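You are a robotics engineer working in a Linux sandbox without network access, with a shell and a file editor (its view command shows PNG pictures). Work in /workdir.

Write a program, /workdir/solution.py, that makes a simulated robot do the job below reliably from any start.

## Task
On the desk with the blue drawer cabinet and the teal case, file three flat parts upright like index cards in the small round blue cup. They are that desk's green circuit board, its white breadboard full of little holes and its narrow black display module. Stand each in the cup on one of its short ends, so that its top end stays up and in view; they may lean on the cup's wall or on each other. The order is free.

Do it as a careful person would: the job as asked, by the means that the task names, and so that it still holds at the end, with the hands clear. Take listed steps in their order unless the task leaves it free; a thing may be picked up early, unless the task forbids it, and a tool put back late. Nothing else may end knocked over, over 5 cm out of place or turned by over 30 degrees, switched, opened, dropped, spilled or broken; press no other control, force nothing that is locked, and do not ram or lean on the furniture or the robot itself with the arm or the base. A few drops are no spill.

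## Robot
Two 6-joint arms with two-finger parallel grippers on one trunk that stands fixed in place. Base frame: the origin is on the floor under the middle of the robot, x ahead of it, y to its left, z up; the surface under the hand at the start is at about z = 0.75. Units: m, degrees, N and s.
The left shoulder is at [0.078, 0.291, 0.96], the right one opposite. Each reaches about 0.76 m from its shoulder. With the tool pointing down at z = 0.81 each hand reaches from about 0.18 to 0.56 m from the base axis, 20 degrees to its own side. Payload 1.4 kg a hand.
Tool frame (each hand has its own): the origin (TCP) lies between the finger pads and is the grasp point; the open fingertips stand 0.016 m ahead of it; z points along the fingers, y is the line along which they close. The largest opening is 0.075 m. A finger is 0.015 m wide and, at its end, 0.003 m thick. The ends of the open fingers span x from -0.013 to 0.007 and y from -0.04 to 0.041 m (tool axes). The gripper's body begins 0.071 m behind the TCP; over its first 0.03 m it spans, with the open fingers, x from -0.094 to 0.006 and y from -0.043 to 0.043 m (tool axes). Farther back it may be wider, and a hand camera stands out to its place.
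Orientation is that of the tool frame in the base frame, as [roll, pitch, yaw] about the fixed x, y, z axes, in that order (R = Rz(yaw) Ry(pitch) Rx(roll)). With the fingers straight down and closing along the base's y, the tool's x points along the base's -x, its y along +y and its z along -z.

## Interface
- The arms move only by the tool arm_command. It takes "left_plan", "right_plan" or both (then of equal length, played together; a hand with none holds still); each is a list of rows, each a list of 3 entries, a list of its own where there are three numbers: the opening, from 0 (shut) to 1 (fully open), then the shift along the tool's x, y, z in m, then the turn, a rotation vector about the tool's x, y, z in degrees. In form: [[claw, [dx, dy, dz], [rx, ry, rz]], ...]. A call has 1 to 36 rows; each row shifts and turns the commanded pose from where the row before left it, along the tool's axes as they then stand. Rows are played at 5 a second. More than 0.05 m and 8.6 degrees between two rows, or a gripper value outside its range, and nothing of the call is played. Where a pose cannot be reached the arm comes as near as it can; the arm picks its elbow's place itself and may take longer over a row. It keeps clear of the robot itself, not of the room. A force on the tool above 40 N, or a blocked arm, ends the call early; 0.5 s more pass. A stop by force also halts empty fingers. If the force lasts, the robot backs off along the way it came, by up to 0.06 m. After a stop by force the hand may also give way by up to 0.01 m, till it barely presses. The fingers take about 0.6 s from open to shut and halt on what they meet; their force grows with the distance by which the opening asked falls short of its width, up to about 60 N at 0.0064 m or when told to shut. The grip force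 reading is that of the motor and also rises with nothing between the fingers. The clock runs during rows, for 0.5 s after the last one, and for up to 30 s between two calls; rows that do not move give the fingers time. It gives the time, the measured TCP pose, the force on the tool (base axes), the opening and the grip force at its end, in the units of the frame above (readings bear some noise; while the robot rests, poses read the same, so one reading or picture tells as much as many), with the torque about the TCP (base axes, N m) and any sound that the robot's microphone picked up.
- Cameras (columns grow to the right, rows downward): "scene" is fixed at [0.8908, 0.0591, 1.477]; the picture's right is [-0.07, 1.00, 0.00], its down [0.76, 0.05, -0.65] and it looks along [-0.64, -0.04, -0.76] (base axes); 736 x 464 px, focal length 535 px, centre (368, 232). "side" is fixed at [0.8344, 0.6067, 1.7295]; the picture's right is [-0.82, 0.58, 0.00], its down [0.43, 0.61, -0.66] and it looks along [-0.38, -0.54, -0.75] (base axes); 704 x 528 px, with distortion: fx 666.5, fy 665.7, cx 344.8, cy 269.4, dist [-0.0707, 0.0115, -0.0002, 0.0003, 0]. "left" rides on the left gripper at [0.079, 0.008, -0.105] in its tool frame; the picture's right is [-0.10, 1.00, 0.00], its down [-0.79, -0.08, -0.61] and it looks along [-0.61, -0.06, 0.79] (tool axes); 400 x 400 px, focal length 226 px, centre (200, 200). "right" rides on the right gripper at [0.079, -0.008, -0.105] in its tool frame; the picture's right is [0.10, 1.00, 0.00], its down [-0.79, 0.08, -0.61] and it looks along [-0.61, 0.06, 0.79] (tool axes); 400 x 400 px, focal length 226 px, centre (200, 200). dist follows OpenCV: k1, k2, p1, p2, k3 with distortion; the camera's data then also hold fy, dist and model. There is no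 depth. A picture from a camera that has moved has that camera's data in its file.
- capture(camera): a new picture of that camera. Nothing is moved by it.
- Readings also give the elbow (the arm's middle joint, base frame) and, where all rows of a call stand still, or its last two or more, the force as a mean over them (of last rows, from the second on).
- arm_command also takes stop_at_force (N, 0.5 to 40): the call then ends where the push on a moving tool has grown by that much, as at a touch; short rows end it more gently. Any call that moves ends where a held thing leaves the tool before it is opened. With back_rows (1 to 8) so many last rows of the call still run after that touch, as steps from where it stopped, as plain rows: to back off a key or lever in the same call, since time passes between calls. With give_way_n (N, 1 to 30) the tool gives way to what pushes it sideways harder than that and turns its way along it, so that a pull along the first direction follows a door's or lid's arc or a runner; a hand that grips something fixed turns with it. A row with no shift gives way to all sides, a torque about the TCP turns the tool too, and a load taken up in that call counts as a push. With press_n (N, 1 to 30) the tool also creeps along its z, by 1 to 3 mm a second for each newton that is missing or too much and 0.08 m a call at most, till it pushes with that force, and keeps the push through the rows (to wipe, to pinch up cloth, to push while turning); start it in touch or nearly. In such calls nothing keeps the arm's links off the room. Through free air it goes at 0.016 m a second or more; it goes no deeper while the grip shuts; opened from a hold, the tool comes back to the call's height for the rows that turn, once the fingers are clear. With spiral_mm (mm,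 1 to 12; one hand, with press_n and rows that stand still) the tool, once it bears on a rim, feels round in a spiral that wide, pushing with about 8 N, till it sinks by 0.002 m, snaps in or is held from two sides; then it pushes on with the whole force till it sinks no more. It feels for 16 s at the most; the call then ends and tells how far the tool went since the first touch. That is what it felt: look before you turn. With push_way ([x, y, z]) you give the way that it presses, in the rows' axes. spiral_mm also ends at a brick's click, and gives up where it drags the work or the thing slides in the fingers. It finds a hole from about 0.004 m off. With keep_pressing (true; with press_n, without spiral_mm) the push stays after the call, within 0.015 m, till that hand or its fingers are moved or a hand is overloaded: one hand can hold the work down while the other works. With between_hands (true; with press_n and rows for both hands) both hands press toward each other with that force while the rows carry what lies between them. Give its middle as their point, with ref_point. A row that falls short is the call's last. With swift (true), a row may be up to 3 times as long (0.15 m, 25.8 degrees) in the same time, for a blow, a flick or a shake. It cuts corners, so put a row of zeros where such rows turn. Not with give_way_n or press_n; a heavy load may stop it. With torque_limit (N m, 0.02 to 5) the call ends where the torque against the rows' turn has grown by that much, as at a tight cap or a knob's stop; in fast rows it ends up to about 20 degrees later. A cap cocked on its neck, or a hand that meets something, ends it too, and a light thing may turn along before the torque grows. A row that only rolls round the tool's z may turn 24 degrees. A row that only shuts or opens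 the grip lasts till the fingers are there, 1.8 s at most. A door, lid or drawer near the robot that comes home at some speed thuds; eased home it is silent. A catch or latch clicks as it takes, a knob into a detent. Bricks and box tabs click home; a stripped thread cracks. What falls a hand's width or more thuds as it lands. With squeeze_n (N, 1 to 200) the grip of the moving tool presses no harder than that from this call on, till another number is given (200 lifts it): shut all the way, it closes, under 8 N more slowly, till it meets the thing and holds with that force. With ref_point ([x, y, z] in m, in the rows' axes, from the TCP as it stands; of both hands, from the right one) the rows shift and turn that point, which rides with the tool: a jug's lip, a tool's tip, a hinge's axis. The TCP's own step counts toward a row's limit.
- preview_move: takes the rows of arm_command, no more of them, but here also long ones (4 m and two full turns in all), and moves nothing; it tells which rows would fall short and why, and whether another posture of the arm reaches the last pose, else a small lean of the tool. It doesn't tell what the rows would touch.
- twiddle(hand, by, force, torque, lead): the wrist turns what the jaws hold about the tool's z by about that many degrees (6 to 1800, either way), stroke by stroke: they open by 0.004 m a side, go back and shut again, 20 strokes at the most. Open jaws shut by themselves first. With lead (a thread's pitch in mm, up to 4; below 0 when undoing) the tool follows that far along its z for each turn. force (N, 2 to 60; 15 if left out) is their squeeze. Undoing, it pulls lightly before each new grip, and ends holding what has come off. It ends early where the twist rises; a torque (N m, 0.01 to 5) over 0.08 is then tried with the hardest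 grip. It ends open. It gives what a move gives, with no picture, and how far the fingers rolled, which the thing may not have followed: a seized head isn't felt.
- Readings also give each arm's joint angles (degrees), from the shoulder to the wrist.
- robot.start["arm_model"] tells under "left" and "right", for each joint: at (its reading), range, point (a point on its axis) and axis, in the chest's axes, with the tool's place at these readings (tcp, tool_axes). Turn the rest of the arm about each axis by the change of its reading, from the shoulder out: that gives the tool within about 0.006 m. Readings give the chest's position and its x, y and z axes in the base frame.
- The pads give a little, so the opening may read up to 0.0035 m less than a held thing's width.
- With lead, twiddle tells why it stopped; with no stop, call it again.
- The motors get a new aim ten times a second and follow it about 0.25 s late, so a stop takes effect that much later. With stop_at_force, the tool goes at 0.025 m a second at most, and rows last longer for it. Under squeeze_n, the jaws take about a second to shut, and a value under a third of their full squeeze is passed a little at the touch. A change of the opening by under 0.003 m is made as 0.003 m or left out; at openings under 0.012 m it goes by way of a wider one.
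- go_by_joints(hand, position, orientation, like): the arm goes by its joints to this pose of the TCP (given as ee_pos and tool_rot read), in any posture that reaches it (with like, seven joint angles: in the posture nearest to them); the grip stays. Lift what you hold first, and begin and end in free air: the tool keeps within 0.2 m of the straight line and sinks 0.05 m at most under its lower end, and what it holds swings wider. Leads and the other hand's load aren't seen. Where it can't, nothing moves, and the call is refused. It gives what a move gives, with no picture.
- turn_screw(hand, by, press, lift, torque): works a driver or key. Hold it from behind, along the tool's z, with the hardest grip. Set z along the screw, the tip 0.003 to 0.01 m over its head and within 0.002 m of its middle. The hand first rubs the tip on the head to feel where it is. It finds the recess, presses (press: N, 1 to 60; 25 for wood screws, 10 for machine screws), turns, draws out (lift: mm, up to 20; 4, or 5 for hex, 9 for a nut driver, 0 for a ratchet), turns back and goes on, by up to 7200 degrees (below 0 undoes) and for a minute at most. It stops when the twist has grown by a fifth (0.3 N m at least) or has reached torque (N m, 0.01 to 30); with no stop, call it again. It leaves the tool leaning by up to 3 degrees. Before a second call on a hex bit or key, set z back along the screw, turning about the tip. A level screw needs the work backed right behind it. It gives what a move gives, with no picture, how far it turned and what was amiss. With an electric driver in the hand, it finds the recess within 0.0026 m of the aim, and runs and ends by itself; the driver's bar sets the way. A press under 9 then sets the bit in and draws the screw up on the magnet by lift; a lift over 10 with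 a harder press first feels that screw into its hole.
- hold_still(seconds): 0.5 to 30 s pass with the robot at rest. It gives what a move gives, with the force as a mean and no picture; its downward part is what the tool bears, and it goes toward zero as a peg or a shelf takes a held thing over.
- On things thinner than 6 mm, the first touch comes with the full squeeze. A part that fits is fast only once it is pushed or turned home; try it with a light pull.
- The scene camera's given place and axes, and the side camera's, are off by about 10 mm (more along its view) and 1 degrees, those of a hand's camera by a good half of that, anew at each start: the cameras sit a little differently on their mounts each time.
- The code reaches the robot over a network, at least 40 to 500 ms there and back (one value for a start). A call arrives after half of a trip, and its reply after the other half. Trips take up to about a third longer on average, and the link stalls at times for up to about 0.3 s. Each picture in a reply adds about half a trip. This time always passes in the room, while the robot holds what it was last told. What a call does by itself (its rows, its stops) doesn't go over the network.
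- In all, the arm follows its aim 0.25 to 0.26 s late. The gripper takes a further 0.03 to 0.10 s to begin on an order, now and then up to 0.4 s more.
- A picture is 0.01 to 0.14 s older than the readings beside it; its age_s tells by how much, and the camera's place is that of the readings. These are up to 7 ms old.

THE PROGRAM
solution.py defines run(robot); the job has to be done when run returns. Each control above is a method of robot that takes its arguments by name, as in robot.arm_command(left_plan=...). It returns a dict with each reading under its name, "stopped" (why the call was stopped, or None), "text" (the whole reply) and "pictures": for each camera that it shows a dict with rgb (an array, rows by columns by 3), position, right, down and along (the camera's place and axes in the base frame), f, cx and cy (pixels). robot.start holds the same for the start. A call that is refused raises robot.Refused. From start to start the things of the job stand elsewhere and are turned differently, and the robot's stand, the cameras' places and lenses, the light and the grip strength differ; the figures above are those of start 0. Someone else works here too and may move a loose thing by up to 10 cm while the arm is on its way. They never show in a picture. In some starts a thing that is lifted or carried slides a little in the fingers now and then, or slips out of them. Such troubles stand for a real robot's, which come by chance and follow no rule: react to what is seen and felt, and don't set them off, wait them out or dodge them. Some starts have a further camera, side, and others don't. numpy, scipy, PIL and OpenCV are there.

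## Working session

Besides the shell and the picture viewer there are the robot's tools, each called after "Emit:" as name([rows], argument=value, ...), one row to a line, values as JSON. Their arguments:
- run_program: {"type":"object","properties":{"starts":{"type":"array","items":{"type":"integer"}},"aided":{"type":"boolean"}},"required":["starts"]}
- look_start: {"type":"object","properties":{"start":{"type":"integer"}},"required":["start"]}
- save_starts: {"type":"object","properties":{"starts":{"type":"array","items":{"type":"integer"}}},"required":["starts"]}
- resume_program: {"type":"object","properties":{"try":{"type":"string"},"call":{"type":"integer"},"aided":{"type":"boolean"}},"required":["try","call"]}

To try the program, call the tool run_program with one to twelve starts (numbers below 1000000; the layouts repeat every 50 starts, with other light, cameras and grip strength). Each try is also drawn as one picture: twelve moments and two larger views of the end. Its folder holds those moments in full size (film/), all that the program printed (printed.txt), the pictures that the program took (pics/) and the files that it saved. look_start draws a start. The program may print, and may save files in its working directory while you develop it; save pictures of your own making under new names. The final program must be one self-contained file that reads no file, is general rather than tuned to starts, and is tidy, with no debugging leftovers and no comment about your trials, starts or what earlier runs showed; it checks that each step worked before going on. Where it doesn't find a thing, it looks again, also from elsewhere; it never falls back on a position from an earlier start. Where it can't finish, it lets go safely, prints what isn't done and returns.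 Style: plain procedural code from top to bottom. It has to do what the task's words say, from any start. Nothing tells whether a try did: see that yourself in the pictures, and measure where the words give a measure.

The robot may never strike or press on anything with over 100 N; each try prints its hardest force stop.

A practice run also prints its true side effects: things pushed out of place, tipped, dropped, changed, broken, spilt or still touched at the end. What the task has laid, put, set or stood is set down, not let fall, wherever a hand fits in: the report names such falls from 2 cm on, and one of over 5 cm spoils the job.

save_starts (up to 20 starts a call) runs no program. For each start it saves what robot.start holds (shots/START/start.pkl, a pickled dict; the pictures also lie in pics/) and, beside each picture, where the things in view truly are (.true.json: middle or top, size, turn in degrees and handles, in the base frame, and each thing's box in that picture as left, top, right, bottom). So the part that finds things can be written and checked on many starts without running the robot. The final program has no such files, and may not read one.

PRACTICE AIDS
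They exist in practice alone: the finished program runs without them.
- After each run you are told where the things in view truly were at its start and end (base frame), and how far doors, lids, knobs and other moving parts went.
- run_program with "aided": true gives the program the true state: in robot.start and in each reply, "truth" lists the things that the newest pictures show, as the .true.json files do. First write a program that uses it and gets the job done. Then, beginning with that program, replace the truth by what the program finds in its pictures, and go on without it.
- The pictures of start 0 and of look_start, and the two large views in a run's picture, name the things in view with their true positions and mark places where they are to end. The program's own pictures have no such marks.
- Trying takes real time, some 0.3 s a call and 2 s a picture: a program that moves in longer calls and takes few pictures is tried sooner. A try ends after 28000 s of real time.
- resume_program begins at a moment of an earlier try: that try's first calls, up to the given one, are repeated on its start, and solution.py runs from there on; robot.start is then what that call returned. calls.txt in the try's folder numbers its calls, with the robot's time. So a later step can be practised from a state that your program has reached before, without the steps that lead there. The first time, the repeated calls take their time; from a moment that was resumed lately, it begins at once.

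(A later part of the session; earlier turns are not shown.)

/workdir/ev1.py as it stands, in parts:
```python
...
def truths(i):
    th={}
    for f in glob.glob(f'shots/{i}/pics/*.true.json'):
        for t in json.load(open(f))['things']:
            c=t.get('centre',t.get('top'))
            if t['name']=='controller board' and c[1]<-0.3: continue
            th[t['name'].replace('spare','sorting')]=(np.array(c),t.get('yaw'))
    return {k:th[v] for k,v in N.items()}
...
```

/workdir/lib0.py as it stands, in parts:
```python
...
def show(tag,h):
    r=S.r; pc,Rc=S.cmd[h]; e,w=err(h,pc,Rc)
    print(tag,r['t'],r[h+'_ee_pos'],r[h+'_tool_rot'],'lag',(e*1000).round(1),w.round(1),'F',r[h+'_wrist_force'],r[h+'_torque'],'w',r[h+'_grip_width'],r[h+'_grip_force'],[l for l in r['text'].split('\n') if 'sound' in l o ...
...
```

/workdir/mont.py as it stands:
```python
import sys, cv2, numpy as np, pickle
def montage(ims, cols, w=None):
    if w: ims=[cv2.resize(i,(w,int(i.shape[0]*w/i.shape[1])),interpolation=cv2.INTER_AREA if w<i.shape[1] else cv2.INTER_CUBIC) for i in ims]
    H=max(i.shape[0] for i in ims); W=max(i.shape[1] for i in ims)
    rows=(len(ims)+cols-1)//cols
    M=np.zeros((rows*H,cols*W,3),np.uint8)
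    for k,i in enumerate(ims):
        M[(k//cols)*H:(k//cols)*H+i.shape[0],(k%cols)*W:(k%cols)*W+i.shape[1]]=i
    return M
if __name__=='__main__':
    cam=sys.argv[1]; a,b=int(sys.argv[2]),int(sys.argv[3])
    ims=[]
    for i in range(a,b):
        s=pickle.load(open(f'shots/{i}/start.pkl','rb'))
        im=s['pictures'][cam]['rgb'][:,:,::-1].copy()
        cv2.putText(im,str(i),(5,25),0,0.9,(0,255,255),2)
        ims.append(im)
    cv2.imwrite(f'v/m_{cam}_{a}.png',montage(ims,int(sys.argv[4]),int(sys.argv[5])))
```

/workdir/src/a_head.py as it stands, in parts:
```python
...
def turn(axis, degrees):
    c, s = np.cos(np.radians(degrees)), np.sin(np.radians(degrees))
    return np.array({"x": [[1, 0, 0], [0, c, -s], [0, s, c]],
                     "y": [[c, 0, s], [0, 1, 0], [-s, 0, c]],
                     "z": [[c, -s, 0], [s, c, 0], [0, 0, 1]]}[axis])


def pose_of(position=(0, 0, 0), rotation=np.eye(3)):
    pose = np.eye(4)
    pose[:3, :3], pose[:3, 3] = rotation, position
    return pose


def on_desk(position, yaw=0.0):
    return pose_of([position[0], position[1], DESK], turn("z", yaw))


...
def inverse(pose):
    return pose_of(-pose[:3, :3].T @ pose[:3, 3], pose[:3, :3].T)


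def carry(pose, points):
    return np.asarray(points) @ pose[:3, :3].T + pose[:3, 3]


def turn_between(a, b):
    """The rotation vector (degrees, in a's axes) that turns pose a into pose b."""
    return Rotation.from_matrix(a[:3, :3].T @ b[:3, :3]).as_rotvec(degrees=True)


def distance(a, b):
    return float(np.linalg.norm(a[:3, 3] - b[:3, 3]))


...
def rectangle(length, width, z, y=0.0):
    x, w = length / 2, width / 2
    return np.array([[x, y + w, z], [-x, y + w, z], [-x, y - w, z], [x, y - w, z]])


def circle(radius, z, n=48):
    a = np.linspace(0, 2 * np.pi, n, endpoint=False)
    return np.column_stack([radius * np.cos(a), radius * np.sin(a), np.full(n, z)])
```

View /workdir/v/a.png

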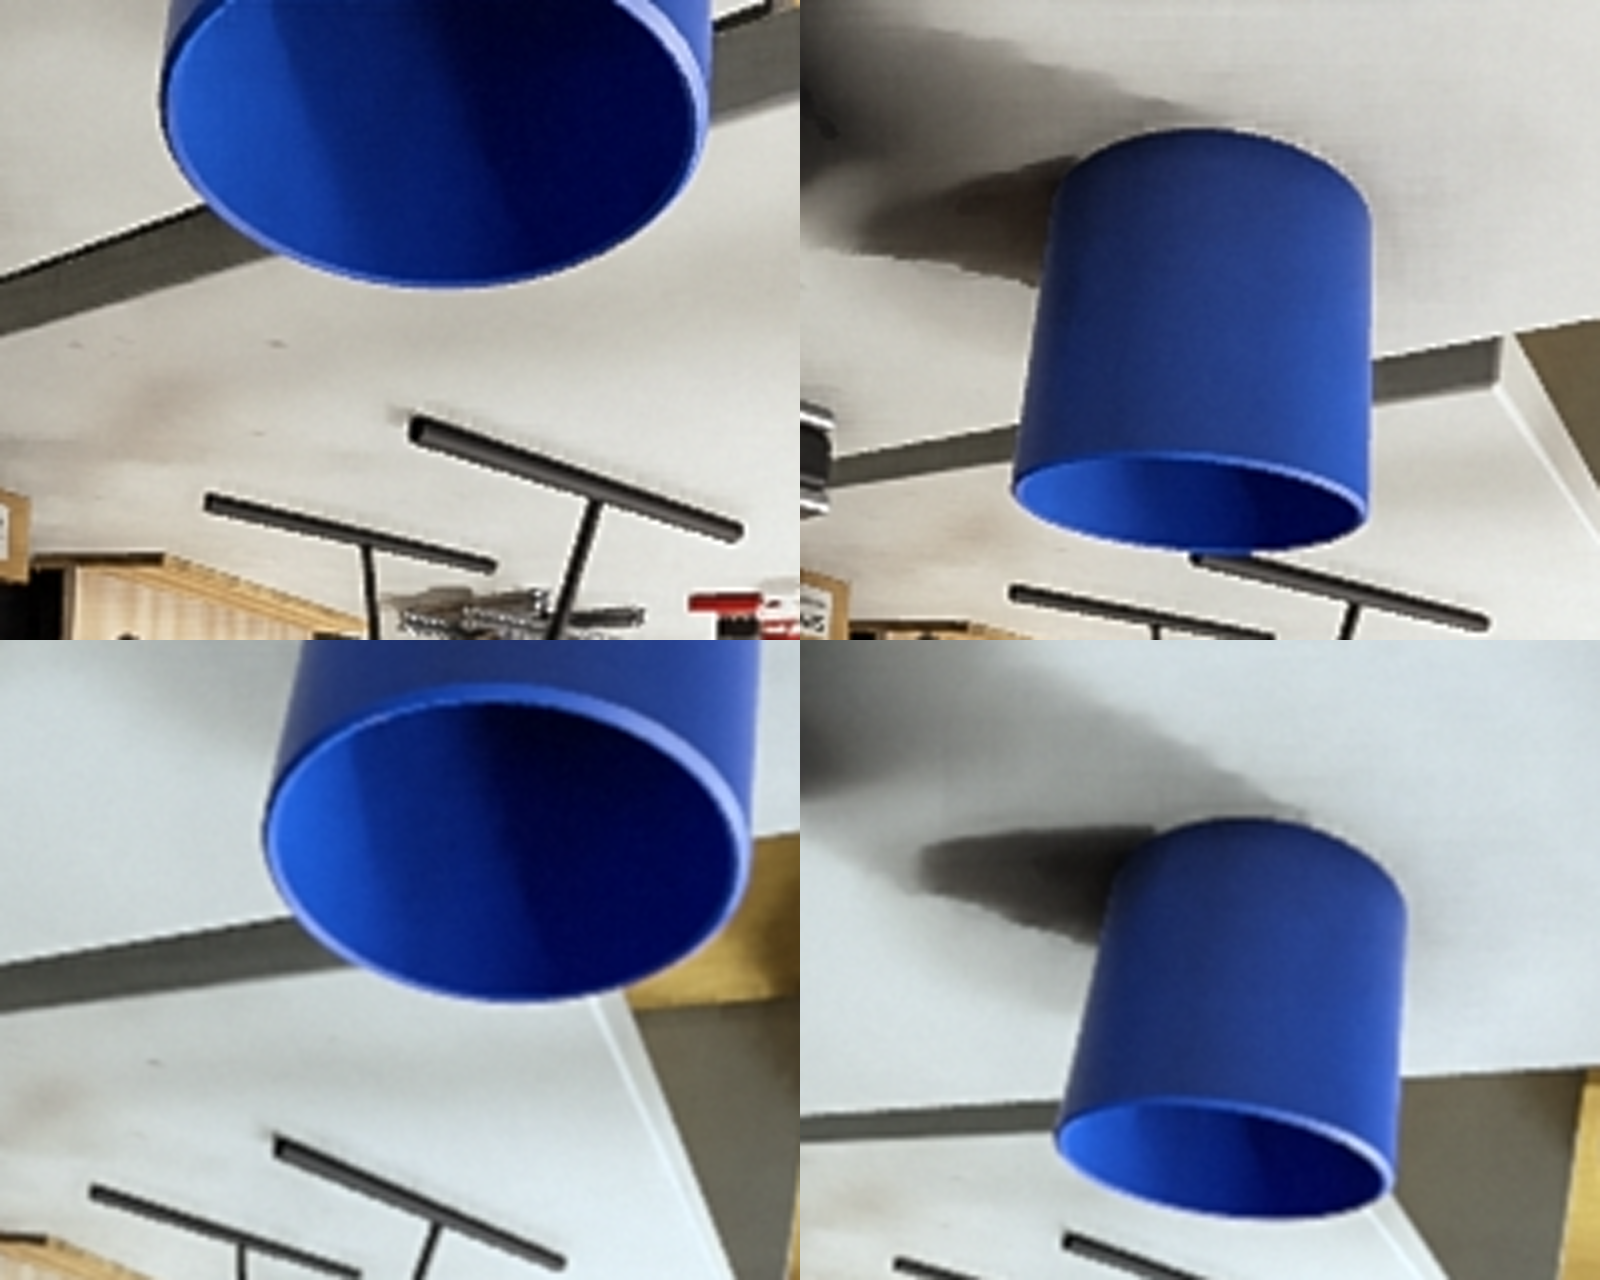

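```bash
cd /workdir && cat > src/b_vision.py <<'E'
# ---------------------------------------------------------------- what the things look like

BRIGHT = np.array([1.0, 1.0, 1.0]) / 3
GREEN = np.array([-0.5, 1.0, -0.5])
BLUE = np.array([-0.5, -0.5, 1.0])

# "outlines" are convex point sets, each with the colour that is stronger inside than outside.
HOLE_FIELDS = [rectangle(0.0774, width, 0.009, y) for width, y in
               [(0.0054, -0.0219), (0.0136, -0.00865), (0.0136, 0.00865), (0.0054, 0.0219)]]
PARTS = {
    "display module": dict(
        size=(0.080, 0.036, 0.010), face=0.006, colour=BRIGHT, blur=0.0006, faint=0.15, border=0.008, wash=0.02,
        outlines=[(np.vstack([rectangle(0.080, 0.036, 0.0008), rectangle(0.0715, 0.026, 0.010)]), -BRIGHT),
                  (rectangle(0.065, 0.016, 0.010), BRIGHT)]),
    "breadboard": dict(
        size=(0.083, 0.0545, 0.009), face=0.009, colour=BRIGHT, blur=0.0012, faint=0.02, border=0.0, wash=0.006,
        outlines=[(rectangle(0.083, 0.0545, 0.009), BRIGHT)] + [(field, -BRIGHT) for field in HOLE_FIELDS]),
    "circuit board": dict(
        size=(0.070, 0.045, 0.010), face=0.002, colour=GREEN, blur=0.0006, faint=0.05, border=0.010, wash=0.05,
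        outlines=[(rectangle(0.070, 0.045, 0.0012), GREEN)]),
}
CUP_RADIUS, CUP_HEIGHT, CUP_FLOOR = 0.039, 0.060, 0.004
CUP = dict(blur=0.0006, outlines=[(np.vstack([circle(CUP_RADIUS, CUP_HEIGHT), circle(0.0365, 0.0)]), BLUE)])

# A finger's outline as its hand camera sees it (tool frame, y counted outward from the pad).
FINGER = np.array([[-37.7, 0, -25.7], [-16.4, 0, -0.9], [-4.0, 0, 13.1], [6.8, 0, 13.6],
                   [6.1, 2.8, 11.5], [6.7, 6.8, -13.8], [7.9, 27.5, -66.3]]) / 1000
FULL_OPENING = 0.075


def finger_lines(opening):
    finger = FINGER + [0, opening / 2, 0]
    return finger, finger[::-1] * [1, -1, 1]


def box_corners(name):
    length, width, thickness = PARTS[name]["size"]
    return np.vstack([rectangle(length, width, 0.0), rectangle(length, width, thickness)])


# ---------------------------------------------------------------- pictures

def make_view(picture):
    axes = np.column_stack([picture["right"], picture["down"], picture["along"]])
    return dict(rgb=picture["rgb"].astype(np.float32), hidden=np.zeros(picture["rgb"].shape[:2], np.uint8),
                camera=pose_of(picture["position"], Rotation.from_matrix(axes).as_matrix()),
                focal=np.array([picture["f"], picture.get("fy", picture["f"])]),
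                centre=np.array([picture["cx"], picture["cy"]]) - 0.5, dist=picture.get("dist"))


def seen_from(view, frame):
    """The same view for points that are given in this frame."""
    return dict(view, camera=inverse(frame) @ view["camera"])


def project(view, points):
    """Pixel places of points; far outside the picture for points behind the camera."""
    local = carry(inverse(view["camera"]), points)
    xy = np.where(local[..., 2:] > 0.01, local[..., :2] / np.maximum(local[..., 2:], 0.01), 9.0)
    if view["dist"] is not None:
        r2 = np.minimum((xy ** 2).sum(-1, keepdims=True), 1.0)
        xy = xy * (1 + view["dist"][0] * r2 + view["dist"][1] * r2 ** 2)
    return xy * view["focal"] + view["centre"]


def sample(image, px):
    return cv2.remap(image, px.astype(np.float32), None, cv2.INTER_LINEAR, borderMode=cv2.BORDER_REPLICATE)


def visible(view, px):
    height, width = view["hidden"].shape
    columns, rows = np.clip(px[..., 0], 0, width - 1).astype(int), np.clip(px[..., 1], 0, height - 1).astype(int)
    return (px > 1).all(-1) & (px < [width - 2, height - 2]).all(-1) & (view["hidden"][rows, columns] == 0)


def hiding(view, polygon):
    """The same view with the inside of this pixel polygon left out of account."""
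    hidden = view["hidden"].copy()
    corners = [np.clip(polygon, -2000, 2000).round().astype(np.int32)]
    cv2.fillPoly(hidden, corners, 1)
    cv2.polylines(hidden, corners, True, 1, 5)
    return dict(view, hidden=hidden)


def hiding_solid(view, points):
    return hiding(view, cv2.convexHull(project(view, points).astype(np.float32))[:, 0])


def outline_points(view, shape, pose, spacing=0.004):
    """Points along the shape's outlines as this view sees them: place, direction and inner colour."""
    lines = list(shape.get("lines", []))
    for corners, colour in shape.get("outlines", []):
        ring = cv2.convexHull(project(view, carry(pose, corners)).astype(np.float32), returnPoints=False)[:, 0]
        lines.append((corners[np.append(ring, ring[0])], colour))
    points, directions, colours = [], [], []
    for corners, colour in lines:
        for a, b in zip(corners, corners[1:]):
            length = np.linalg.norm(b - a)
            count = int(round(length / spacing))
            for i in range(count):
                points.append(a + (b - a) * (i + 0.5) / count)
                directions.append((b - a) / length)
                colours.append(colour)
    return np.reshape(points, (-1, 3)), np.reshape(directions, (-1, 3)), np.reshape(colours, (-1, 3))


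def outward_normals(along):
    normal = np.column_stack([-along[:, 1], along[:, 0]])
    return normal / (np.linalg.norm(normal, axis=1, keepdims=True) + 1e-9)


def find_edges(view, points, directions, colours, blur, reach):
    """Look across each outline point for its colour step. Gives pixel, normal, contrast and visibility."""
    px = project(view, points)
    along = project(view, points + 0.001 * directions) - px
    normal = outward_normals(along)
    scale = view["focal"][0] / np.linalg.norm(points.mean(0) - view["camera"][:3, 3])
    sigma, reach = max(0.8, blur * scale), max(1.5, reach * scale)
    steps = np.arange(-np.ceil(2 * reach + 6 * sigma), np.ceil(2 * reach + 6 * sigma) + 1) / 2
    strip = np.mean([sample(view["rgb"], (px + k * along)[:, None] + steps[None, :, None] * normal[:, None])
                     for k in (-1.7, -0.85, 0, 0.85, 1.7)], axis=0)
    rise = gaussian_filter1d((strip * colours[:, None]).sum(-1), 2 * sigma, axis=1, order=1) * 5 * sigma
    rise /= gaussian_filter1d(strip.mean(-1), 8 * sigma, axis=1) + 15
    peak = (rise >= np.roll(rise, 1, 1)) & (rise > np.roll(rise, -1, 1)) & (np.abs(steps) <= reach)
    best = np.clip(np.argmax(np.where(peak, rise * (1 - 0.5 * (steps / reach) ** 2), -9), 1), 1, len(steps) - 2)
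    i = np.arange(len(px))
    before, top, after = rise[i, best - 1], rise[i, best], rise[i, best + 1]
    shift = steps[best] + np.clip(0.25 * (after - before) / np.maximum(2 * top - before - after, 1e-6), -0.25, 0.25)
    seen = visible(view, px + 2 * sigma * normal) & visible(view, px - 2 * sigma * normal)
    return px + shift[:, None] * normal, normal, np.where(peak[i, best] & seen, np.maximum(top, 0), 0), seen


def fit_pose(view, shape, guess, spread, start=None, reaches=(0.006, 0.004, 0.002, 0.001, 0.001)):
    """Fit a shape's pose to the picture's edges.

    spread tells how far the guess may be off along (m) and about (degrees) its own axes.
    Gives the pose and the share of the outline that the picture bears out."""
    view = seen_from(view, guess)
    weight = 1 / (np.array(spread, float) * [1, 1, 1, *[np.pi / 180] * 3]) ** 2
    pose = np.eye(4) if start is None else inverse(guess) @ start
    for reach in reaches:
        points, directions, colours = outline_points(view, shape, pose)
        if len(points) < 8 or distance(pose, view["camera"]) < 0.03:
            return guess, 0.0
        edge, normal, contrast, seen = find_edges(view, carry(pose, points), directions @ pose[:3, :3].T, colours,
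                                                  shape["blur"], reach)
        if (contrast > 0).sum() < 8:
            return guess, 0.0
        trust = np.minimum(contrast / np.median(contrast[contrast > 0]), 1) ** 2
        reach_px = reach * view["focal"][0] / distance(pose, view["camera"])
        for slack in np.linspace(max(0.5, 0.7 * reach_px), max(0.5, 0.15 * reach_px), 4):
            placed = carry(pose, points)
            px = project(view, placed)
            miss = ((edge - px) * normal).sum(1)
            motions = list(np.eye(3)) + [np.cross(axis, placed - pose[:3, 3]) for axis in np.eye(3)]
            slopes = np.array([((project(view, placed + 1e-4 * m) - px) * normal).sum(1) for m in motions]) / 1e-4
            weighted = slopes * trust / (1 + (miss / slack) ** 2) ** 2 / slack ** 2
            off = np.concatenate([pose[:3, 3], Rotation.from_matrix(pose[:3, :3]).as_rotvec()])
            step = np.linalg.solve(weighted @ slopes.T + np.diag(weight), weighted @ miss - weight * off)
            pose = pose_of(pose[:3, 3] + step[:3], Rotation.from_rotvec(step[3:]).as_matrix() @ pose[:3, :3])
    borne_out = (np.abs(miss) < 1.0) & (contrast > 0.02) & (trust > 0.1)
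    return guess @ pose, float(borne_out.sum() / max(seen.sum(), 0.4 * len(seen)))


def fit_fingers(view, opening):
    """Where the fingers are, in a view given in the tool frame, and how clearly they show."""
    shape = dict(blur=0.0005, lines=[(line, -BRIGHT) for line in finger_lines(opening)])
    points, directions, _ = outline_points(view, shape, np.eye(4), 0.003)
    shade = np.log(cv2.GaussianBlur(view["rgb"].mean(2), (0, 0), 1.5) + 10)
    slope = np.dstack([cv2.Sobel(shade, -1, 1, 0), cv2.Sobel(shade, -1, 0, 1)]) / 8
    normal = outward_normals(project(view, points + 0.001 * directions) - project(view, points))
    across, deep = np.arange(-0.014, 0.015, 0.0015), np.arange(-0.024, 0.025, 0.0025)
    shifts = np.stack(np.meshgrid(across, across, deep), -1).reshape(-1, 3) @ view["camera"][:3, :3].T
    scores = np.tanh(-(sample(slope, project(view, points + shifts[:, None])) * normal).sum(-1) / 0.08).mean(1)
    pose, support = fit_pose(view, shape, np.eye(4), (0.007, 0.007, 0.007, 0.4, 0.4, 0.4),
                             start=pose_of(shifts[np.argmax(scores)]), reaches=(0.002, 0.0015, 0.001))
    return pose, support * float(scores.max())


# ---------------------------------------------------------------- finding things on the desk

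WORK_AREA = ((0.54, -0.05), (0.36, 0.42))


def desk_grid(area, cell, height=0.0):
    xs, ys = [np.arange(middle - half, middle + half, cell) for middle, half in zip(*area)]
    return np.stack(np.broadcast_arrays(xs[:, None], ys[None, :], DESK + height), -1)


def peaks(score, grid, count):
    """Grid indices of the best scores that lie apart from each other."""
    score, found = score.copy(), []
    for _ in range(count):
        found.append(np.unravel_index(np.argmax(score), score.shape))
        score[np.linalg.norm(grid - grid[found[-1]], axis=-1) < 0.025] = -9
    return found


def cup_candidates(view, area, count=3):
    """Places where a blue patch of the cup's size and shape has something else all around it."""
    rgb = cv2.GaussianBlur(view["rgb"], (0, 0), 1.0)
    blue = np.clip(((rgb[..., 2] - rgb[..., :2].max(-1)) / (rgb[..., 2] + 10) - 0.2) / 0.2, 0, 1)
    grid = desk_grid(area, 0.004)
    away = (grid - view["camera"][:3, 3]) * [1, 1, 0]
    away /= np.linalg.norm(away, axis=-1, keepdims=True) + 1e-9
    aside = np.cross(UP, away)
    score = np.zeros(grid.shape[:2])
    for x, y, _ in circle(1.0, 0.0, 12):
        for z in [0.0] * int(x < 0.1) + [CUP_HEIGHT] * int(x > -0.1):
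            inner, outer = [project(view, grid + r * (x * away + y * aside) + z * UP) for r in (0.03, 0.048)]
            score += (sample(blue, inner) - sample(blue, outer)) * visible(view, inner) * visible(view, outer) / 14
    return [(float(score[i]), on_desk(grid[i])) for i in peaks(score, grid, count)]
E
cat > build.sh <<'E'
#!/bin/bash
# build.sh [dev]
cd /workdir; cat src/[a-f]_*.py > core.py; cp core.py solution_build.py
if [ "$1" = dev ]; then cat core.py dev.py > solution.py; elif [ "$1" = final ]; then cp core.py solution.py; fi; rm solution_build.py
E
chmod +x build.sh; ./build.sh
cat > e1.py <<'E'
from core import *
import core, pickle
from lib0 import pose as rp
from scipy.optimize import minimize
np.set_printoptions(precision=1,suppress=True,linewidth=170)
O=[]
for s in (2,13,16,27):
    L=pickle.load(open(f'runs/005_start{s}/log.pkl','rb'))
    best=(None,0)
    for e in L:
        if e['cam']=='right' and e['tag'].endswith('hover'):
            T=pose_of(*rp(e['r'],'right')); F,q=fit_fingers(seen_from(make_view(e['pic']),T),e['r']['right_grip_width'])
            print(s,e['tag'],'%.2f'%q,F[:3,3]*1000,turn_between(np.eye(4),F))
            if q>best[1]: best=(F,q)
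    for e in L:
        if e['tag']!='cup': continue
        v=make_view(e['pic']); T=pose_of(*rp(e['r'],'right')); v['camera']=T@inverse(best[0])@inverse(T)@v['camera']
        c=[t for t in e['truth'] if t['name']=='sorting cup'][0]['centre']
        cs=cup_candidates(v,(c[:2],(.15,.15)),2)
        P,sup=fit_pose(v,CUP,cs[0][1],(.02,.02,.02,5,5,.1),reaches=(.012,.008,.004,.002,.001,.001))
        print('  cup %.2f %.2f'%(cs[0][0],cs[1][0]),'%.2f'%sup,(P[:3,3]-[*c[:2],.75])*1000,turn_between(np.eye(4),P))
        O.append((v,P))
def cost(x):
    sh=dict(blur=.0006,outlines=[(np.vstack([circle(x[0]/1000,.06),circle(x[0]/1000,.0585),circle(x[1]/1000,0)])[np.r_[0:48,96:144]],BLUE)]); t=[]
    for v,P in O:
        Q,_=fit_pose(v,sh,P,(.02,.02,.02,5,5,.1),reaches=(.002,.001,.001)); p,d,c=outline_points(v,sh,Q)
        e,n,k,seen=find_edges(v,carry(Q,p),d@Q[:3,:3].T,c,.0006,.001); m=((e-project(v,carry(Q,p)))*n).sum(1)[k>.05]; t.append(np.mean(np.minimum(m**2,.5)))
    return np.mean(t)**.5
for a in (38.5,39,39.5,40): print(a,[(b,round(cost([a,a-b]),3)) for b in (1.5,2,2.5,3,3.5,4)])
E
OMP_NUM_THREADS=1 python e1.py
```

```text
2 bb hover 0.65 [ 8.4  4.  -1.8] [-0.   0.3  0. ]
2 bb hover 0.64 [10.   4.4 -2.4] [-0.2  0.3  0.2]
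2 bb hover 0.68 [ 9.9  4.5 -1.3] [-0.3  0.5  0.2]
2 dm hover 0.64 [ 9.4  5.3 -1.4] [-0.4  0.6  0.3]
2 dm hover 0.71 [ 9.1  4.9 -1.6] [-0.4  0.6  0.3]
2 dm hover 0.68 [ 9.5  5.  -1.7] [-0.4  0.6  0.2]
2 cb hover 0.66 [ 9.   5.1 -2.1] [-0.5  0.5  0.2]
2 cb hover 0.67 [ 9.2  5.1 -1.4] [-0.4  0.7  0.2]
2 cb hover 0.73 [ 9.3  4.9 -1.7] [-0.4  0.6  0.2]
  cup 0.71 0.29 0.85 [ 1.2  0.3 -0.6] [-1.1  0.1  0. ]
  cup 0.50 0.21 0.97 [ 1.7 -4.4  1.9] [-1.5 -0.7  0. ]
  cup 0.50 0.29 0.90 [-1.3 -3.6  1.3] [-1.6 -0.3 -0. ]
  cup 0.78 0.29 0.83 [4.1 3.  0.1] [-0.3 -2.4 -0. ]
  cup 1.00 0.42 0.88 [ 3.6  4.8 -2.4] [-0.5 -1.7  0. ]
13 bb hover 0.28 [ 0.9 -0.6 -1.1] [ 0.1 -0.1 -0. ]
13 bb hover 0.28 [ 1.5 -0.3 -2.1] [0.  0.1 0. ]
13 bb hover 0.24 [ 0.9 -0.7 -0.1] [ 0.2 -0.1 -0.1]
13 dm hover 0.56 [ 0.3 -0.6 -0.3] [ 0.3 -0.1 -0.2]
13 dm hover 0.76 [ 1.1 -1.3  0.2] [ 0.1  0.  -0.1]
13 dm hover 0.45 [ 0.7 -1.2  0.3] [ 0.1 -0.  -0.1]
13 cb hover 0.60 [ 1.1 -1.2  0.4] [ 0.2  0.  -0.1]
13 cb hover 0.56 [ 0.4 -0.8 -0.1] [ 0.2 -0.  -0.1]
13 cb hover 0.59 [ 1.1 -1.5  0.4] [ 0.2 -0.  -0.1]
  cup 0.79 0.55 0.90 [-8.5 22.6 17.4] [ 2.5 -0.1 -0. ]
  cup 0.55 0.25 0.74 [-10.9  23.3  16.7] [ 0.8 -0.3  0. ]
  cup 0.65 0.28 0.70 [-6.8 28.1 14. ] [ 3.3 -0.5  0. ]
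  cup 0.64 0.47 0.55 [-8.8 28.2 15.4] [-0.6 -0.   0. ]
  cup 0.69 0.54 0.85 [-8.5 22.7 19.5] [ 4.9 -0.  -0. ]
16 bb hover 0.70 [ 7.2 -1.9  1.5] [ 0. -0. -0.]
16 bb hover 0.64 [ 7.4 -1.8  0.8] [ 0.  -0.1 -0. ]
16 bb hover 0.64 [ 7.5 -1.9  1. ] [ 0.1 -0.  -0.1]
16 dm hover 0.79 [ 7.3 -0.8  1.5] [ 0.1  0.  -0.1]
16 dm hover 0.79 [ 7.7 -0.5  1.3] [ 0.1  0.1 -0.1]
16 dm hover 0.79 [ 7.4 -0.6  1.4] [ 0.   0.1 -0.1]
16 cb hover 0.67 [ 7.2 -1.8  0.7] [ 0.1 -0.1 -0. ]
16 cb hover 0.65 [ 7.5 -2.1  1.2] [ 0.1 -0.2 -0. ]
16 cb hover 0.66 [ 7.4 -1.7  1.3] [ 0.1 -0.1 -0. ]
  cup 0.78 0.29 0.92 [ 7.9 -3.5 -0.4] [ 1.  -3.5 -0. ]
  cup 0.50 0.21 0.98 [ 3.1 -3.2  1.4] [-0.7 -0.3  0. ]
  cup 0.64 0.29 0.83 [ 2.3 -1.4  2.7] [-0.4 -1.5 -0. ]
  cup 0.71 0.29 0.89 [ 7.3 -0.6 -2.5] [ 0.2 -1.8 -0. ]
  cup 0.99 0.36 0.88 [ 7.8  1.1 -1.6] [ 0.3 -1.   0. ]
27 bb hover 0.49 [ 2.7  0.2 11.1] [-0.3  0.1  0.3]
27 bb hover 0.38 [ 1.   0.8 11.8] [-0.3  0.1  0.2]
27 bb hover 0.67 [ 2.3  0.2 11. ] [-0.3  0.   0.3]
27 dm hover 0.76 [ 1.1  0.1 11.3] [-0.3  0.1  0.3]
27 dm hover 0.57 [ 1.3  0.3 11.4] [-0.3 -0.   0.2]
27 dm hover 0.58 [ 1.3  0.3 11.3] [-0.3 -0.   0.2]
27 cb hover 0.50 [ 2.2 -0.1 10.9] [-0.2 -0.   0.2]
27 cb hover 0.48 [ 2.1 -0.  11.6] [-0.3 -0.   0.3]
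27 cb hover 0.49 [ 1.8  0.1 10.8] [-0.3 -0.   0.3]
  cup 0.99 0.37 0.91 [-10.2   7.3   1.3] [2.7 2.7 0. ]
  cup 0.50 0.29 0.72 [-17.    2.    5.6] [1.7 4.6 0. ]
  cup 0.77 0.36 0.87 [-7.6 10.9  1.4] [ 4.   2.4 -0. ]
  cup 0.72 0.36 0.74 [-11.5   4.7   1.9] [ 4.2  3.4 -0. ]
  cup 1.00 0.36 0.81 [-7.3  7.9  0.9] [ 2.2  3.7 -0. ]
38.5 [(1.5, np.float64(0.395)), (2, np.float64(0.382)), (2.5, np.float64(0.367)), (3, np.float64(0.352)), (3.5, np.float64(0.34)), (4, np.float64(0.337))]
39 [(1.5, np.float64(0.403)), (2, np.float64(0.389)), (2.5, np.float64(0.372)), (3, np.float64(0.35)), (3.5, np.float64(0.332)), (4, np.float64(0.332))]
39.5 [(1.5, np.float64(0.42)), (2, np.float64(0.391)), (2.5, np.float64(0.384)), (3, np.float64(0.357)), (3.5, np.float64(0.334)), (4, np.float64(0.324))]
40 [(1.5, np.float64(0.429)), (2, np.float64(0.418)), (2.5, np.float64(0.395)), (3, np.float64(0.369)), (3.5, np.float64(0.343)), (4, np.float64(0.321))]
```

```bash
cd /workdir && sed -i 's/CUP_RADIUS, CUP_HEIGHT, CUP_FLOOR = 0.039,/CUP_RADIUS, CUP_HEIGHT, CUP_FLOOR = 0.040,/; s/circle(0.0365, 0.0)/circle(0.036, 0.0)/' src/b_vision.py && cat >> src/b_vision.py <<'E'


def pattern(shape, yaw, cell):
    """What a part looks like from above at this yaw, and the window in which that holds."""
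    half = np.array(shape["size"][:2]) / 2 + shape["border"]
    reach = int(np.hypot(*half) / cell) + 1
    steps = np.arange(-reach, reach + 1) * cell
    xy = np.stack(np.meshgrid(steps, steps, indexing="ij"), -1) @ turn("z", yaw)[:2, :2]
    image = np.zeros(xy.shape[:2], np.float32)
    for corners, colour in shape["outlines"]:
        depth = np.minimum(xy - corners[:, :2].min(0), corners[:, :2].max(0) - xy).min(-1)
        image += np.clip(depth / (1.5 * cell) + 0.5, 0, 1) * np.sign(colour @ shape["colour"])
    window = (np.abs(xy) < half - 0.0005).all(-1).astype(np.float32)
    image = (image - (image * window).sum() / window.sum()) * window
    return image / np.sqrt((image ** 2).sum() * window.sum()), window / window.sum()


def part_candidates(view, name, area, count=6, cell=0.0015):
    """The poses on the desk that look most like this part, each with its likeness."""
    shape = PARTS[name]
    grid = desk_grid(area, cell, shape["face"])
    px = project(view, grid)
    seen = visible(view, px).astype(np.float32)
    scale = view["focal"][0] / distance(view["camera"], on_desk(area[0]))
    rgb = np.log(sample(cv2.GaussianBlur(view["rgb"], (0, 0), max(0.6, 0.0008 * scale)), px) + 15)
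    image = (rgb[..., 1] - np.maximum(rgb[..., 0], rgb[..., 2] - 0.15) if shape["colour"] is GREEN else rgb.mean(-1)) * seen
    wash = shape["wash"] / cell
    image = image - cv2.GaussianBlur(image, (0, 0), wash) / (cv2.GaussianBlur(seen, (0, 0), wash) + 1e-6)
    image = np.tanh(image / (KK * shape["faint"])) * seen
    best, best_yaw = np.zeros_like(image), np.zeros_like(image)
    for yaw in range(0, 180, 5):
        kernel, window = pattern(shape, yaw, cell)
        spread = cv2.filter2D(image ** 2, -1, window) - cv2.filter2D(image, -1, window) ** 2
        likeness = cv2.filter2D(image, -1, kernel) / np.sqrt(np.maximum(spread, 0) + 1 / KK ** 2)
        best_yaw[likeness > best] = yaw
        best = np.maximum(best, likeness)
    return [(float(best[i]), on_desk(grid[i], best_yaw[i])) for i in peaks(best * seen, grid, count)]
KK=4
E
./build.sh; cat > e2.py <<'E'
from core import *
import core, pickle, sys, time
from ev1 import truths
K={'breadboard':'breadboard','display module':'display','circuit board':'circuit board','cup':'cup'}
cam=sys.argv[1]; core.KK=float(sys.argv[2]); names=[n for n in K if n[:2] in sys.argv[3].split(',')]
res={n:[] for n in names}; t0=time.time()
for i in range(40):
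    s=pickle.load(open(f'shots/{i}/start.pkl','rb'))
    if cam not in s['pictures']: continue
    v=make_view(s['pictures'][cam]); T=truths(i)
    for n in names:
        g=[];b=[]
        for k,(sc,P) in enumerate(cup_candidates(v,WORK_AREA) if n=='cup' else part_candidates(v,n,WORK_AREA)):
            Q,sup=fit_pose(v,CUP if n=='cup' else PARTS[n],P,(.01,.01,.003,1,1,10))
            (g if np.linalg.norm(P[:2,3]-T[K[n]][0][:2])<0.045 else b).append((sc,sup,k))
        res[n].append((i,max(g,key=lambda x:x[0]*x[1]) if g else (0,0,9),max(b,key=lambda x:x[0]*x[1]) if b else (0,0,9)))
for n in names:
    r=sorted(res[n],key=lambda x:x[1][0]*x[1][1]); print(n,'true worst:',*['%d:%.2f/%.2f#%d'%(i,*g) for i,g,b in r[:9]],'median %.2f/%.2f'%r[len(r)//2][1][:2])
    r=sorted(res[n],key=lambda x:-x[2][0]*x[2][1]); print('   false best:',*['%d:%.2f/%.2f'%(i,*b[:2]) for i,g,b in r[:6]])
print(time.time()-t0)
E
export OMP_NUM_THREADS=1; python e2.py scene 4 br,di,ci,cu > o1.txt & python e2.py side 4 br,di,ci,cu > o2.txt; wait; cat o1.txt o2.txt
```

```text
breadboard true worst: 20:0.00/0.00#9 33:0.00/0.00#9 8:0.44/0.74#0 21:0.50/0.69#0 31:0.45/0.82#0 10:0.52/0.73#0 22:0.49/0.80#0 23:0.50/0.80#0 7:0.51/0.79#0 median 0.61/0.85
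   false best: 34:0.47/0.68 26:0.43/0.58 25:0.37/0.60 37:0.47/0.45 20:0.51/0.40 3:0.49/0.41
display module true worst: 8:0.00/0.00#9 23:0.50/0.71#0 24:0.65/0.55#0 29:0.45/0.98#0 28:0.54/0.83#0 17:0.49/0.93#0 31:0.54/0.92#0 34:0.58/0.86#0 33:0.61/0.87#0 median 0.65/1.00
   false best: 15:0.61/0.52 6:0.51/0.57 2:0.52/0.48 7:0.43/0.59 4:0.40/0.63 39:0.40/0.60
circuit board true worst: 23:0.00/0.00#9 33:0.00/0.00#9 38:0.00/0.00#9 36:0.50/0.22#2 8:0.54/0.22#0 14:0.48/0.40#1 24:0.61/0.38#0 9:0.70/0.41#0 7:0.68/0.45#0 median 0.72/0.69
   false best: 8:0.47/0.50 37:0.50/0.45 23:0.49/0.44 28:0.48/0.40 26:0.54/0.34 19:0.63/0.29
cup true worst: 2:0.90/0.21#0 24:0.87/0.44#0 33:0.58/0.71#0 8:0.97/0.46#0 23:0.81/0.71#0 21:0.79/0.85#0 38:0.84/0.81#0 4:0.97/0.72#0 28:0.82/0.87#0 median 0.96/0.90
   false best: 7:0.53/0.29 34:0.43/0.31 33:0.30/0.38 8:0.35/0.32 23:0.28/0.33 21:0.33/0.26
161.79103136062622
breadboard true worst: 15:0.00/0.00#9 17:0.00/0.00#9 18:0.00/0.00#9 30:0.37/0.55#1 0:0.40/0.54#0 9:0.37/0.61#0 33:0.45/0.66#0 31:0.41/0.72#1 3:0.49/0.64#0 median 0.58/0.79
   false best: 39:0.44/0.56 11:0.37/0.56 17:0.52/0.38 15:0.54/0.34 14:0.47/0.39 22:0.47/0.37
display module true worst: 12:0.43/0.58#1 34:0.44/0.80#1 5:0.54/0.67#0 36:0.45/0.83#0 19:0.52/0.75#0 10:0.57/0.72#0 28:0.46/0.99#0 35:0.58/0.82#0 25:0.50/0.98#0 median 0.63/1.00
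   false best: 26:0.47/0.81 24:0.44/0.71 15:0.59/0.41 7:0.39/0.62 27:0.58/0.40 23:0.45/0.50
circuit board true worst: 8:0.00/0.00#9 10:0.00/0.00#9 12:0.00/0.00#9 19:0.00/0.00#9 36:0.00/0.00#9 23:0.64/0.22#0 14:0.50/0.38#4 17:0.58/0.36#0 1:0.64/0.34#0 median 0.76/0.67
   false best: 33:0.57/0.40 27:0.52/0.43 28:0.61/0.36 2:0.52/0.41 32:0.53/0.39 29:0.54/0.38
cup true worst: 13:0.68/0.63#0 21:0.92/0.78#0 12:0.88/0.83#0 37:1.00/0.76#0 7:0.90/0.88#0 36:0.95/0.83#0 6:0.98/0.82#0 15:0.95/0.85#0 26:0.94/0.90#0 median 1.00/0.96
   false best: 1:0.34/0.68 18:0.52/0.37 38:0.43/0.40 13:0.51/0.32 24:0.50/0.27 36:0.29/0.40
163.54809522628784
```

```bash
cd /workdir && cat > e3.py <<'E'
from core import *
import pickle,sys
from ev1 import truths
from mont import montage
K={'br':'breadboard','di':'display','ci':'circuit board','cu':'cup'}; ims=[]
for a in sys.argv[1:]:
    cam,n,i=a.split(':'); s=pickle.load(open(f'shots/{i}/start.pkl','rb')); v=make_view(s['pictures'][cam]); c=project(v,truths(int(i))[K[n]][0]).astype(int)
    im=cv2.copyMakeBorder(s['pictures'][cam]['rgb'][:,:,::-1],200,200,200,200,0)[c[1]+140:c[1]+260,c[0]+140:c[0]+260]
    im=cv2.resize(im,(360,360),interpolation=cv2.INTER_CUBIC); cv2.putText(im,a,(3,20),0,.7,(0,255,255),2); ims.append(im)
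cv2.imwrite('v/a.png',montage(ims,5))
E
python e3.py scene:br:20 scene:br:33 scene:br:34 scene:di:8 scene:di:24 scene:ci:23 scene:ci:33 scene:ci:38 scene:ci:36 scene:ci:14 scene:ci:9 scene:cu:2 side:br:15 side:ci:10 side:ci:12
```

```text
(no output)
```

View /workdir/v/a.png

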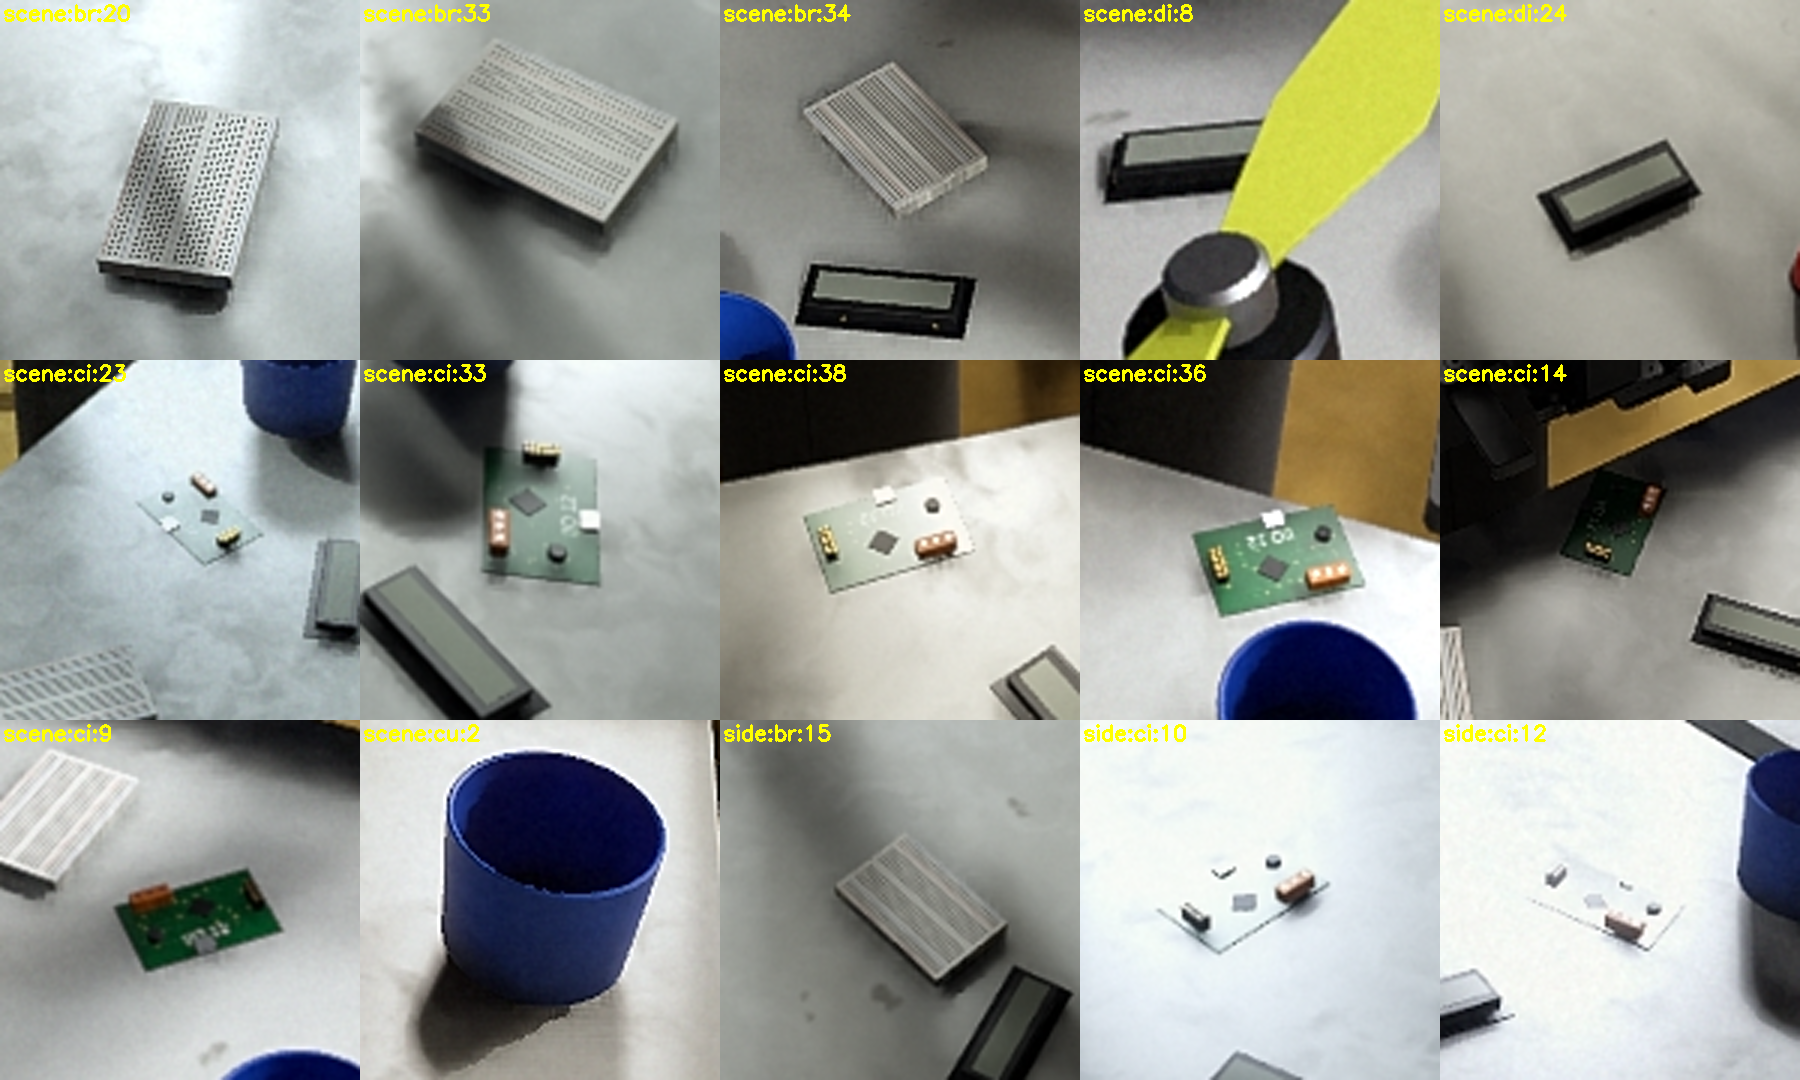

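```bash
cd /workdir && python - <<'E'
s=open('src/b_vision.py').read()
i=s.index('def part_candidates')
s=s[:i]+'''def desk_picture(view, grid, blur):
    """The picture laid out on the grid, as logarithms balanced to a grey desk, and where it shows."""
    px = project(view, grid)
    seen = visible(view, px)
    scale = view["focal"][0] / np.linalg.norm(grid.mean((0, 1)) - view["camera"][:3, 3])
    colours = np.log(sample(cv2.GaussianBlur(view["rgb"], (0, 0), max(0.6, blur * scale)), px) + 15)
    whiteness = colours.min(-1) * seen
    palest = whiteness >= np.percentile(whiteness, 100 - 30 * seen.mean())
    return colours - np.median(colours[palest], axis=0), seen


def part_candidates(view, name, area, count=6, cell=0.0015):
    """The poses on the desk that look most like this part, each with its likeness."""
    shape = PARTS[name]
    grid = desk_grid(area, cell, shape["face"])
    colours, seen = desk_picture(view, grid, shape["blur"])
    if shape["colour"] is GREEN:
        image = np.maximum(colours[..., 1] - np.maximum(colours[..., 0], colours[..., 2]), 0)
    else:
        shade, wash = colours.mean(-1) * seen, shape["wash"] / cell
        image = shade - cv2.GaussianBlur(shade, (0, 0), wash) / (cv2.GaussianBlur(np.float32(seen), (0, 0), wash) + 1e-6)
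    image = np.tanh(image / shape["contrast"]) * seen
    best, best_yaw = np.zeros_like(image), np.zeros_like(image)
    for yaw in range(0, 180, shape["yaw step"]):
        kernel, window = pattern(shape, yaw, cell)
        spread = cv2.filter2D(image ** 2, -1, window) - cv2.filter2D(image, -1, window) ** 2
        likeness = cv2.filter2D(image, -1, kernel) / np.sqrt(np.maximum(spread, 0) + 0.04)
        best_yaw[likeness > best] = yaw
        best = np.maximum(best, likeness)
    return [(float(best[i]), on_desk(grid[i], best_yaw[i])) for i in peaks(best * seen, grid, count)]


def sightings(view, name, area):
    """Where a thing may be in this view: (certainty, pose, tilted pose), the surest first."""
    found = []
    for likeness, guess in cup_candidates(view, area) if name == "cup" else part_candidates(view, name, area):
        pose, support = fit_pose(view, CUP if name == "cup" else PARTS[name], guess, (0.02, 0.02, 0.015, 2, 2, 10))
        found.append((likeness * support, pose))
    return sorted(found, key=lambda sighting: -sighting[0])


def bare_desk(view, grid):
    """Which cells of the grid show smooth grey surface."""
    colours, seen = desk_picture(view, grid, 0.0005)
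    slope = np.hypot(cv2.Sobel(colours, -1, 1, 0), cv2.Sobel(colours, -1, 0, 1)).max(-1) / 8
    tint = colours.max(-1) - colours.min(-1)
    plain = seen & (slope < SL) & (tint < 0.4) & (colours.mean(-1) > -1.4)
    return plain
SL=0.04
'''
s=s.replace('faint=0.15, border=0.008, wash=0.02,','contrast=0.6, border=0.008, wash=0.02, yaw_step=10,').replace('faint=0.02, border=0.0, wash=0.006,','contrast=0.1, border=0.0, wash=0.006, yaw_step=4,').replace('faint=0.05, border=0.010, wash=0.05,','contrast=0.12, border=0.010, yaw_step=10,').replace('shape["yaw step"]','shape["yaw_step"]')
open('src/b_vision.py','w').write(s)
E
./build.sh; sed -i 's/(.01,.01,.003,1,1,10)/(.02,.02,.015,2,2,10)/; s/<0.045/<0.05/' e2.py; export OMP_NUM_THREADS=1; python e2.py scene 4 br,di,ci,cu > o1.txt & 
cat > e4.py <<'E'
from core import *
import core,pickle,sys
from mont import montage
ims=[]
for i in range(int(sys.argv[1]),int(sys.argv[2])):
    s=pickle.load(open(f'shots/{i}/start.pkl','rb')); v=make_view(s['pictures']['scene']); g=desk_grid(WORK_AREA,.002)
    b=bare_desk(v,g); im=sample(v['rgb'],project(v,g))[:,:,::-1].astype(np.uint8).copy(); im[~b]=im[~b]//2+np.uint8([0,0,110]); cv2.putText(im,str(i),(5,25),0,.9,(0,255,255),2); ims.append(im)
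cv2.imwrite('v/a.png',montage(ims,5,360))
E
python e4.py 0 20; wait; cat o1.txt
```

```text
breadboard true worst: 20:0.00/0.00#9 33:0.00/0.00#9 31:0.39/0.82#5 22:0.46/0.77#0 21:0.50/0.71#0 10:0.50/0.73#0 8:0.47/0.79#0 7:0.49/0.78#0 23:0.50/0.79#0 median 0.55/0.94
   false best: 34:0.45/0.68 35:0.53/0.46 37:0.48/0.47 20:0.52/0.40 3:0.51/0.40 24:0.50/0.40
display module true worst: 8:0.35/0.65#4 24:0.63/0.58#0 23:0.53/0.70#0 17:0.46/0.93#0 29:0.46/0.98#0 28:0.56/0.83#0 31:0.54/0.93#0 33:0.58/0.88#0 20:0.63/0.88#0 median 0.70/0.93
   false best: 15:0.64/0.53 34:0.56/0.56 6:0.53/0.53 7:0.42/0.61 39:0.42/0.60 37:0.48/0.50
circuit board true worst: 23:0.00/0.00#9 38:0.19/0.19#1 33:0.54/0.71#0 14:0.58/0.72#0 8:0.62/0.69#0 7:0.76/0.64#0 24:0.72/0.71#0 26:0.69/0.78#0 13:0.69/0.81#0 median 0.74/0.81
   false best: 8:0.38/0.43 15:0.41/0.40 25:0.33/0.38 30:0.25/0.41 21:0.32/0.27 32:0.20/0.38
cup true worst: 33:0.58/0.71#0 23:0.81/0.74#0 38:0.84/0.78#0 21:0.79/0.83#0 28:0.82/0.82#0 20:0.94/0.73#0 4:0.97/0.72#0 24:0.87/0.81#0 29:0.96/0.74#0 median 0.94/0.91
   false best: 7:0.53/0.37 33:0.30/0.44 23:0.28/0.33 29:0.30/0.22 28:0.30/0.22 26:0.29/0.22
134.14009761810303
```

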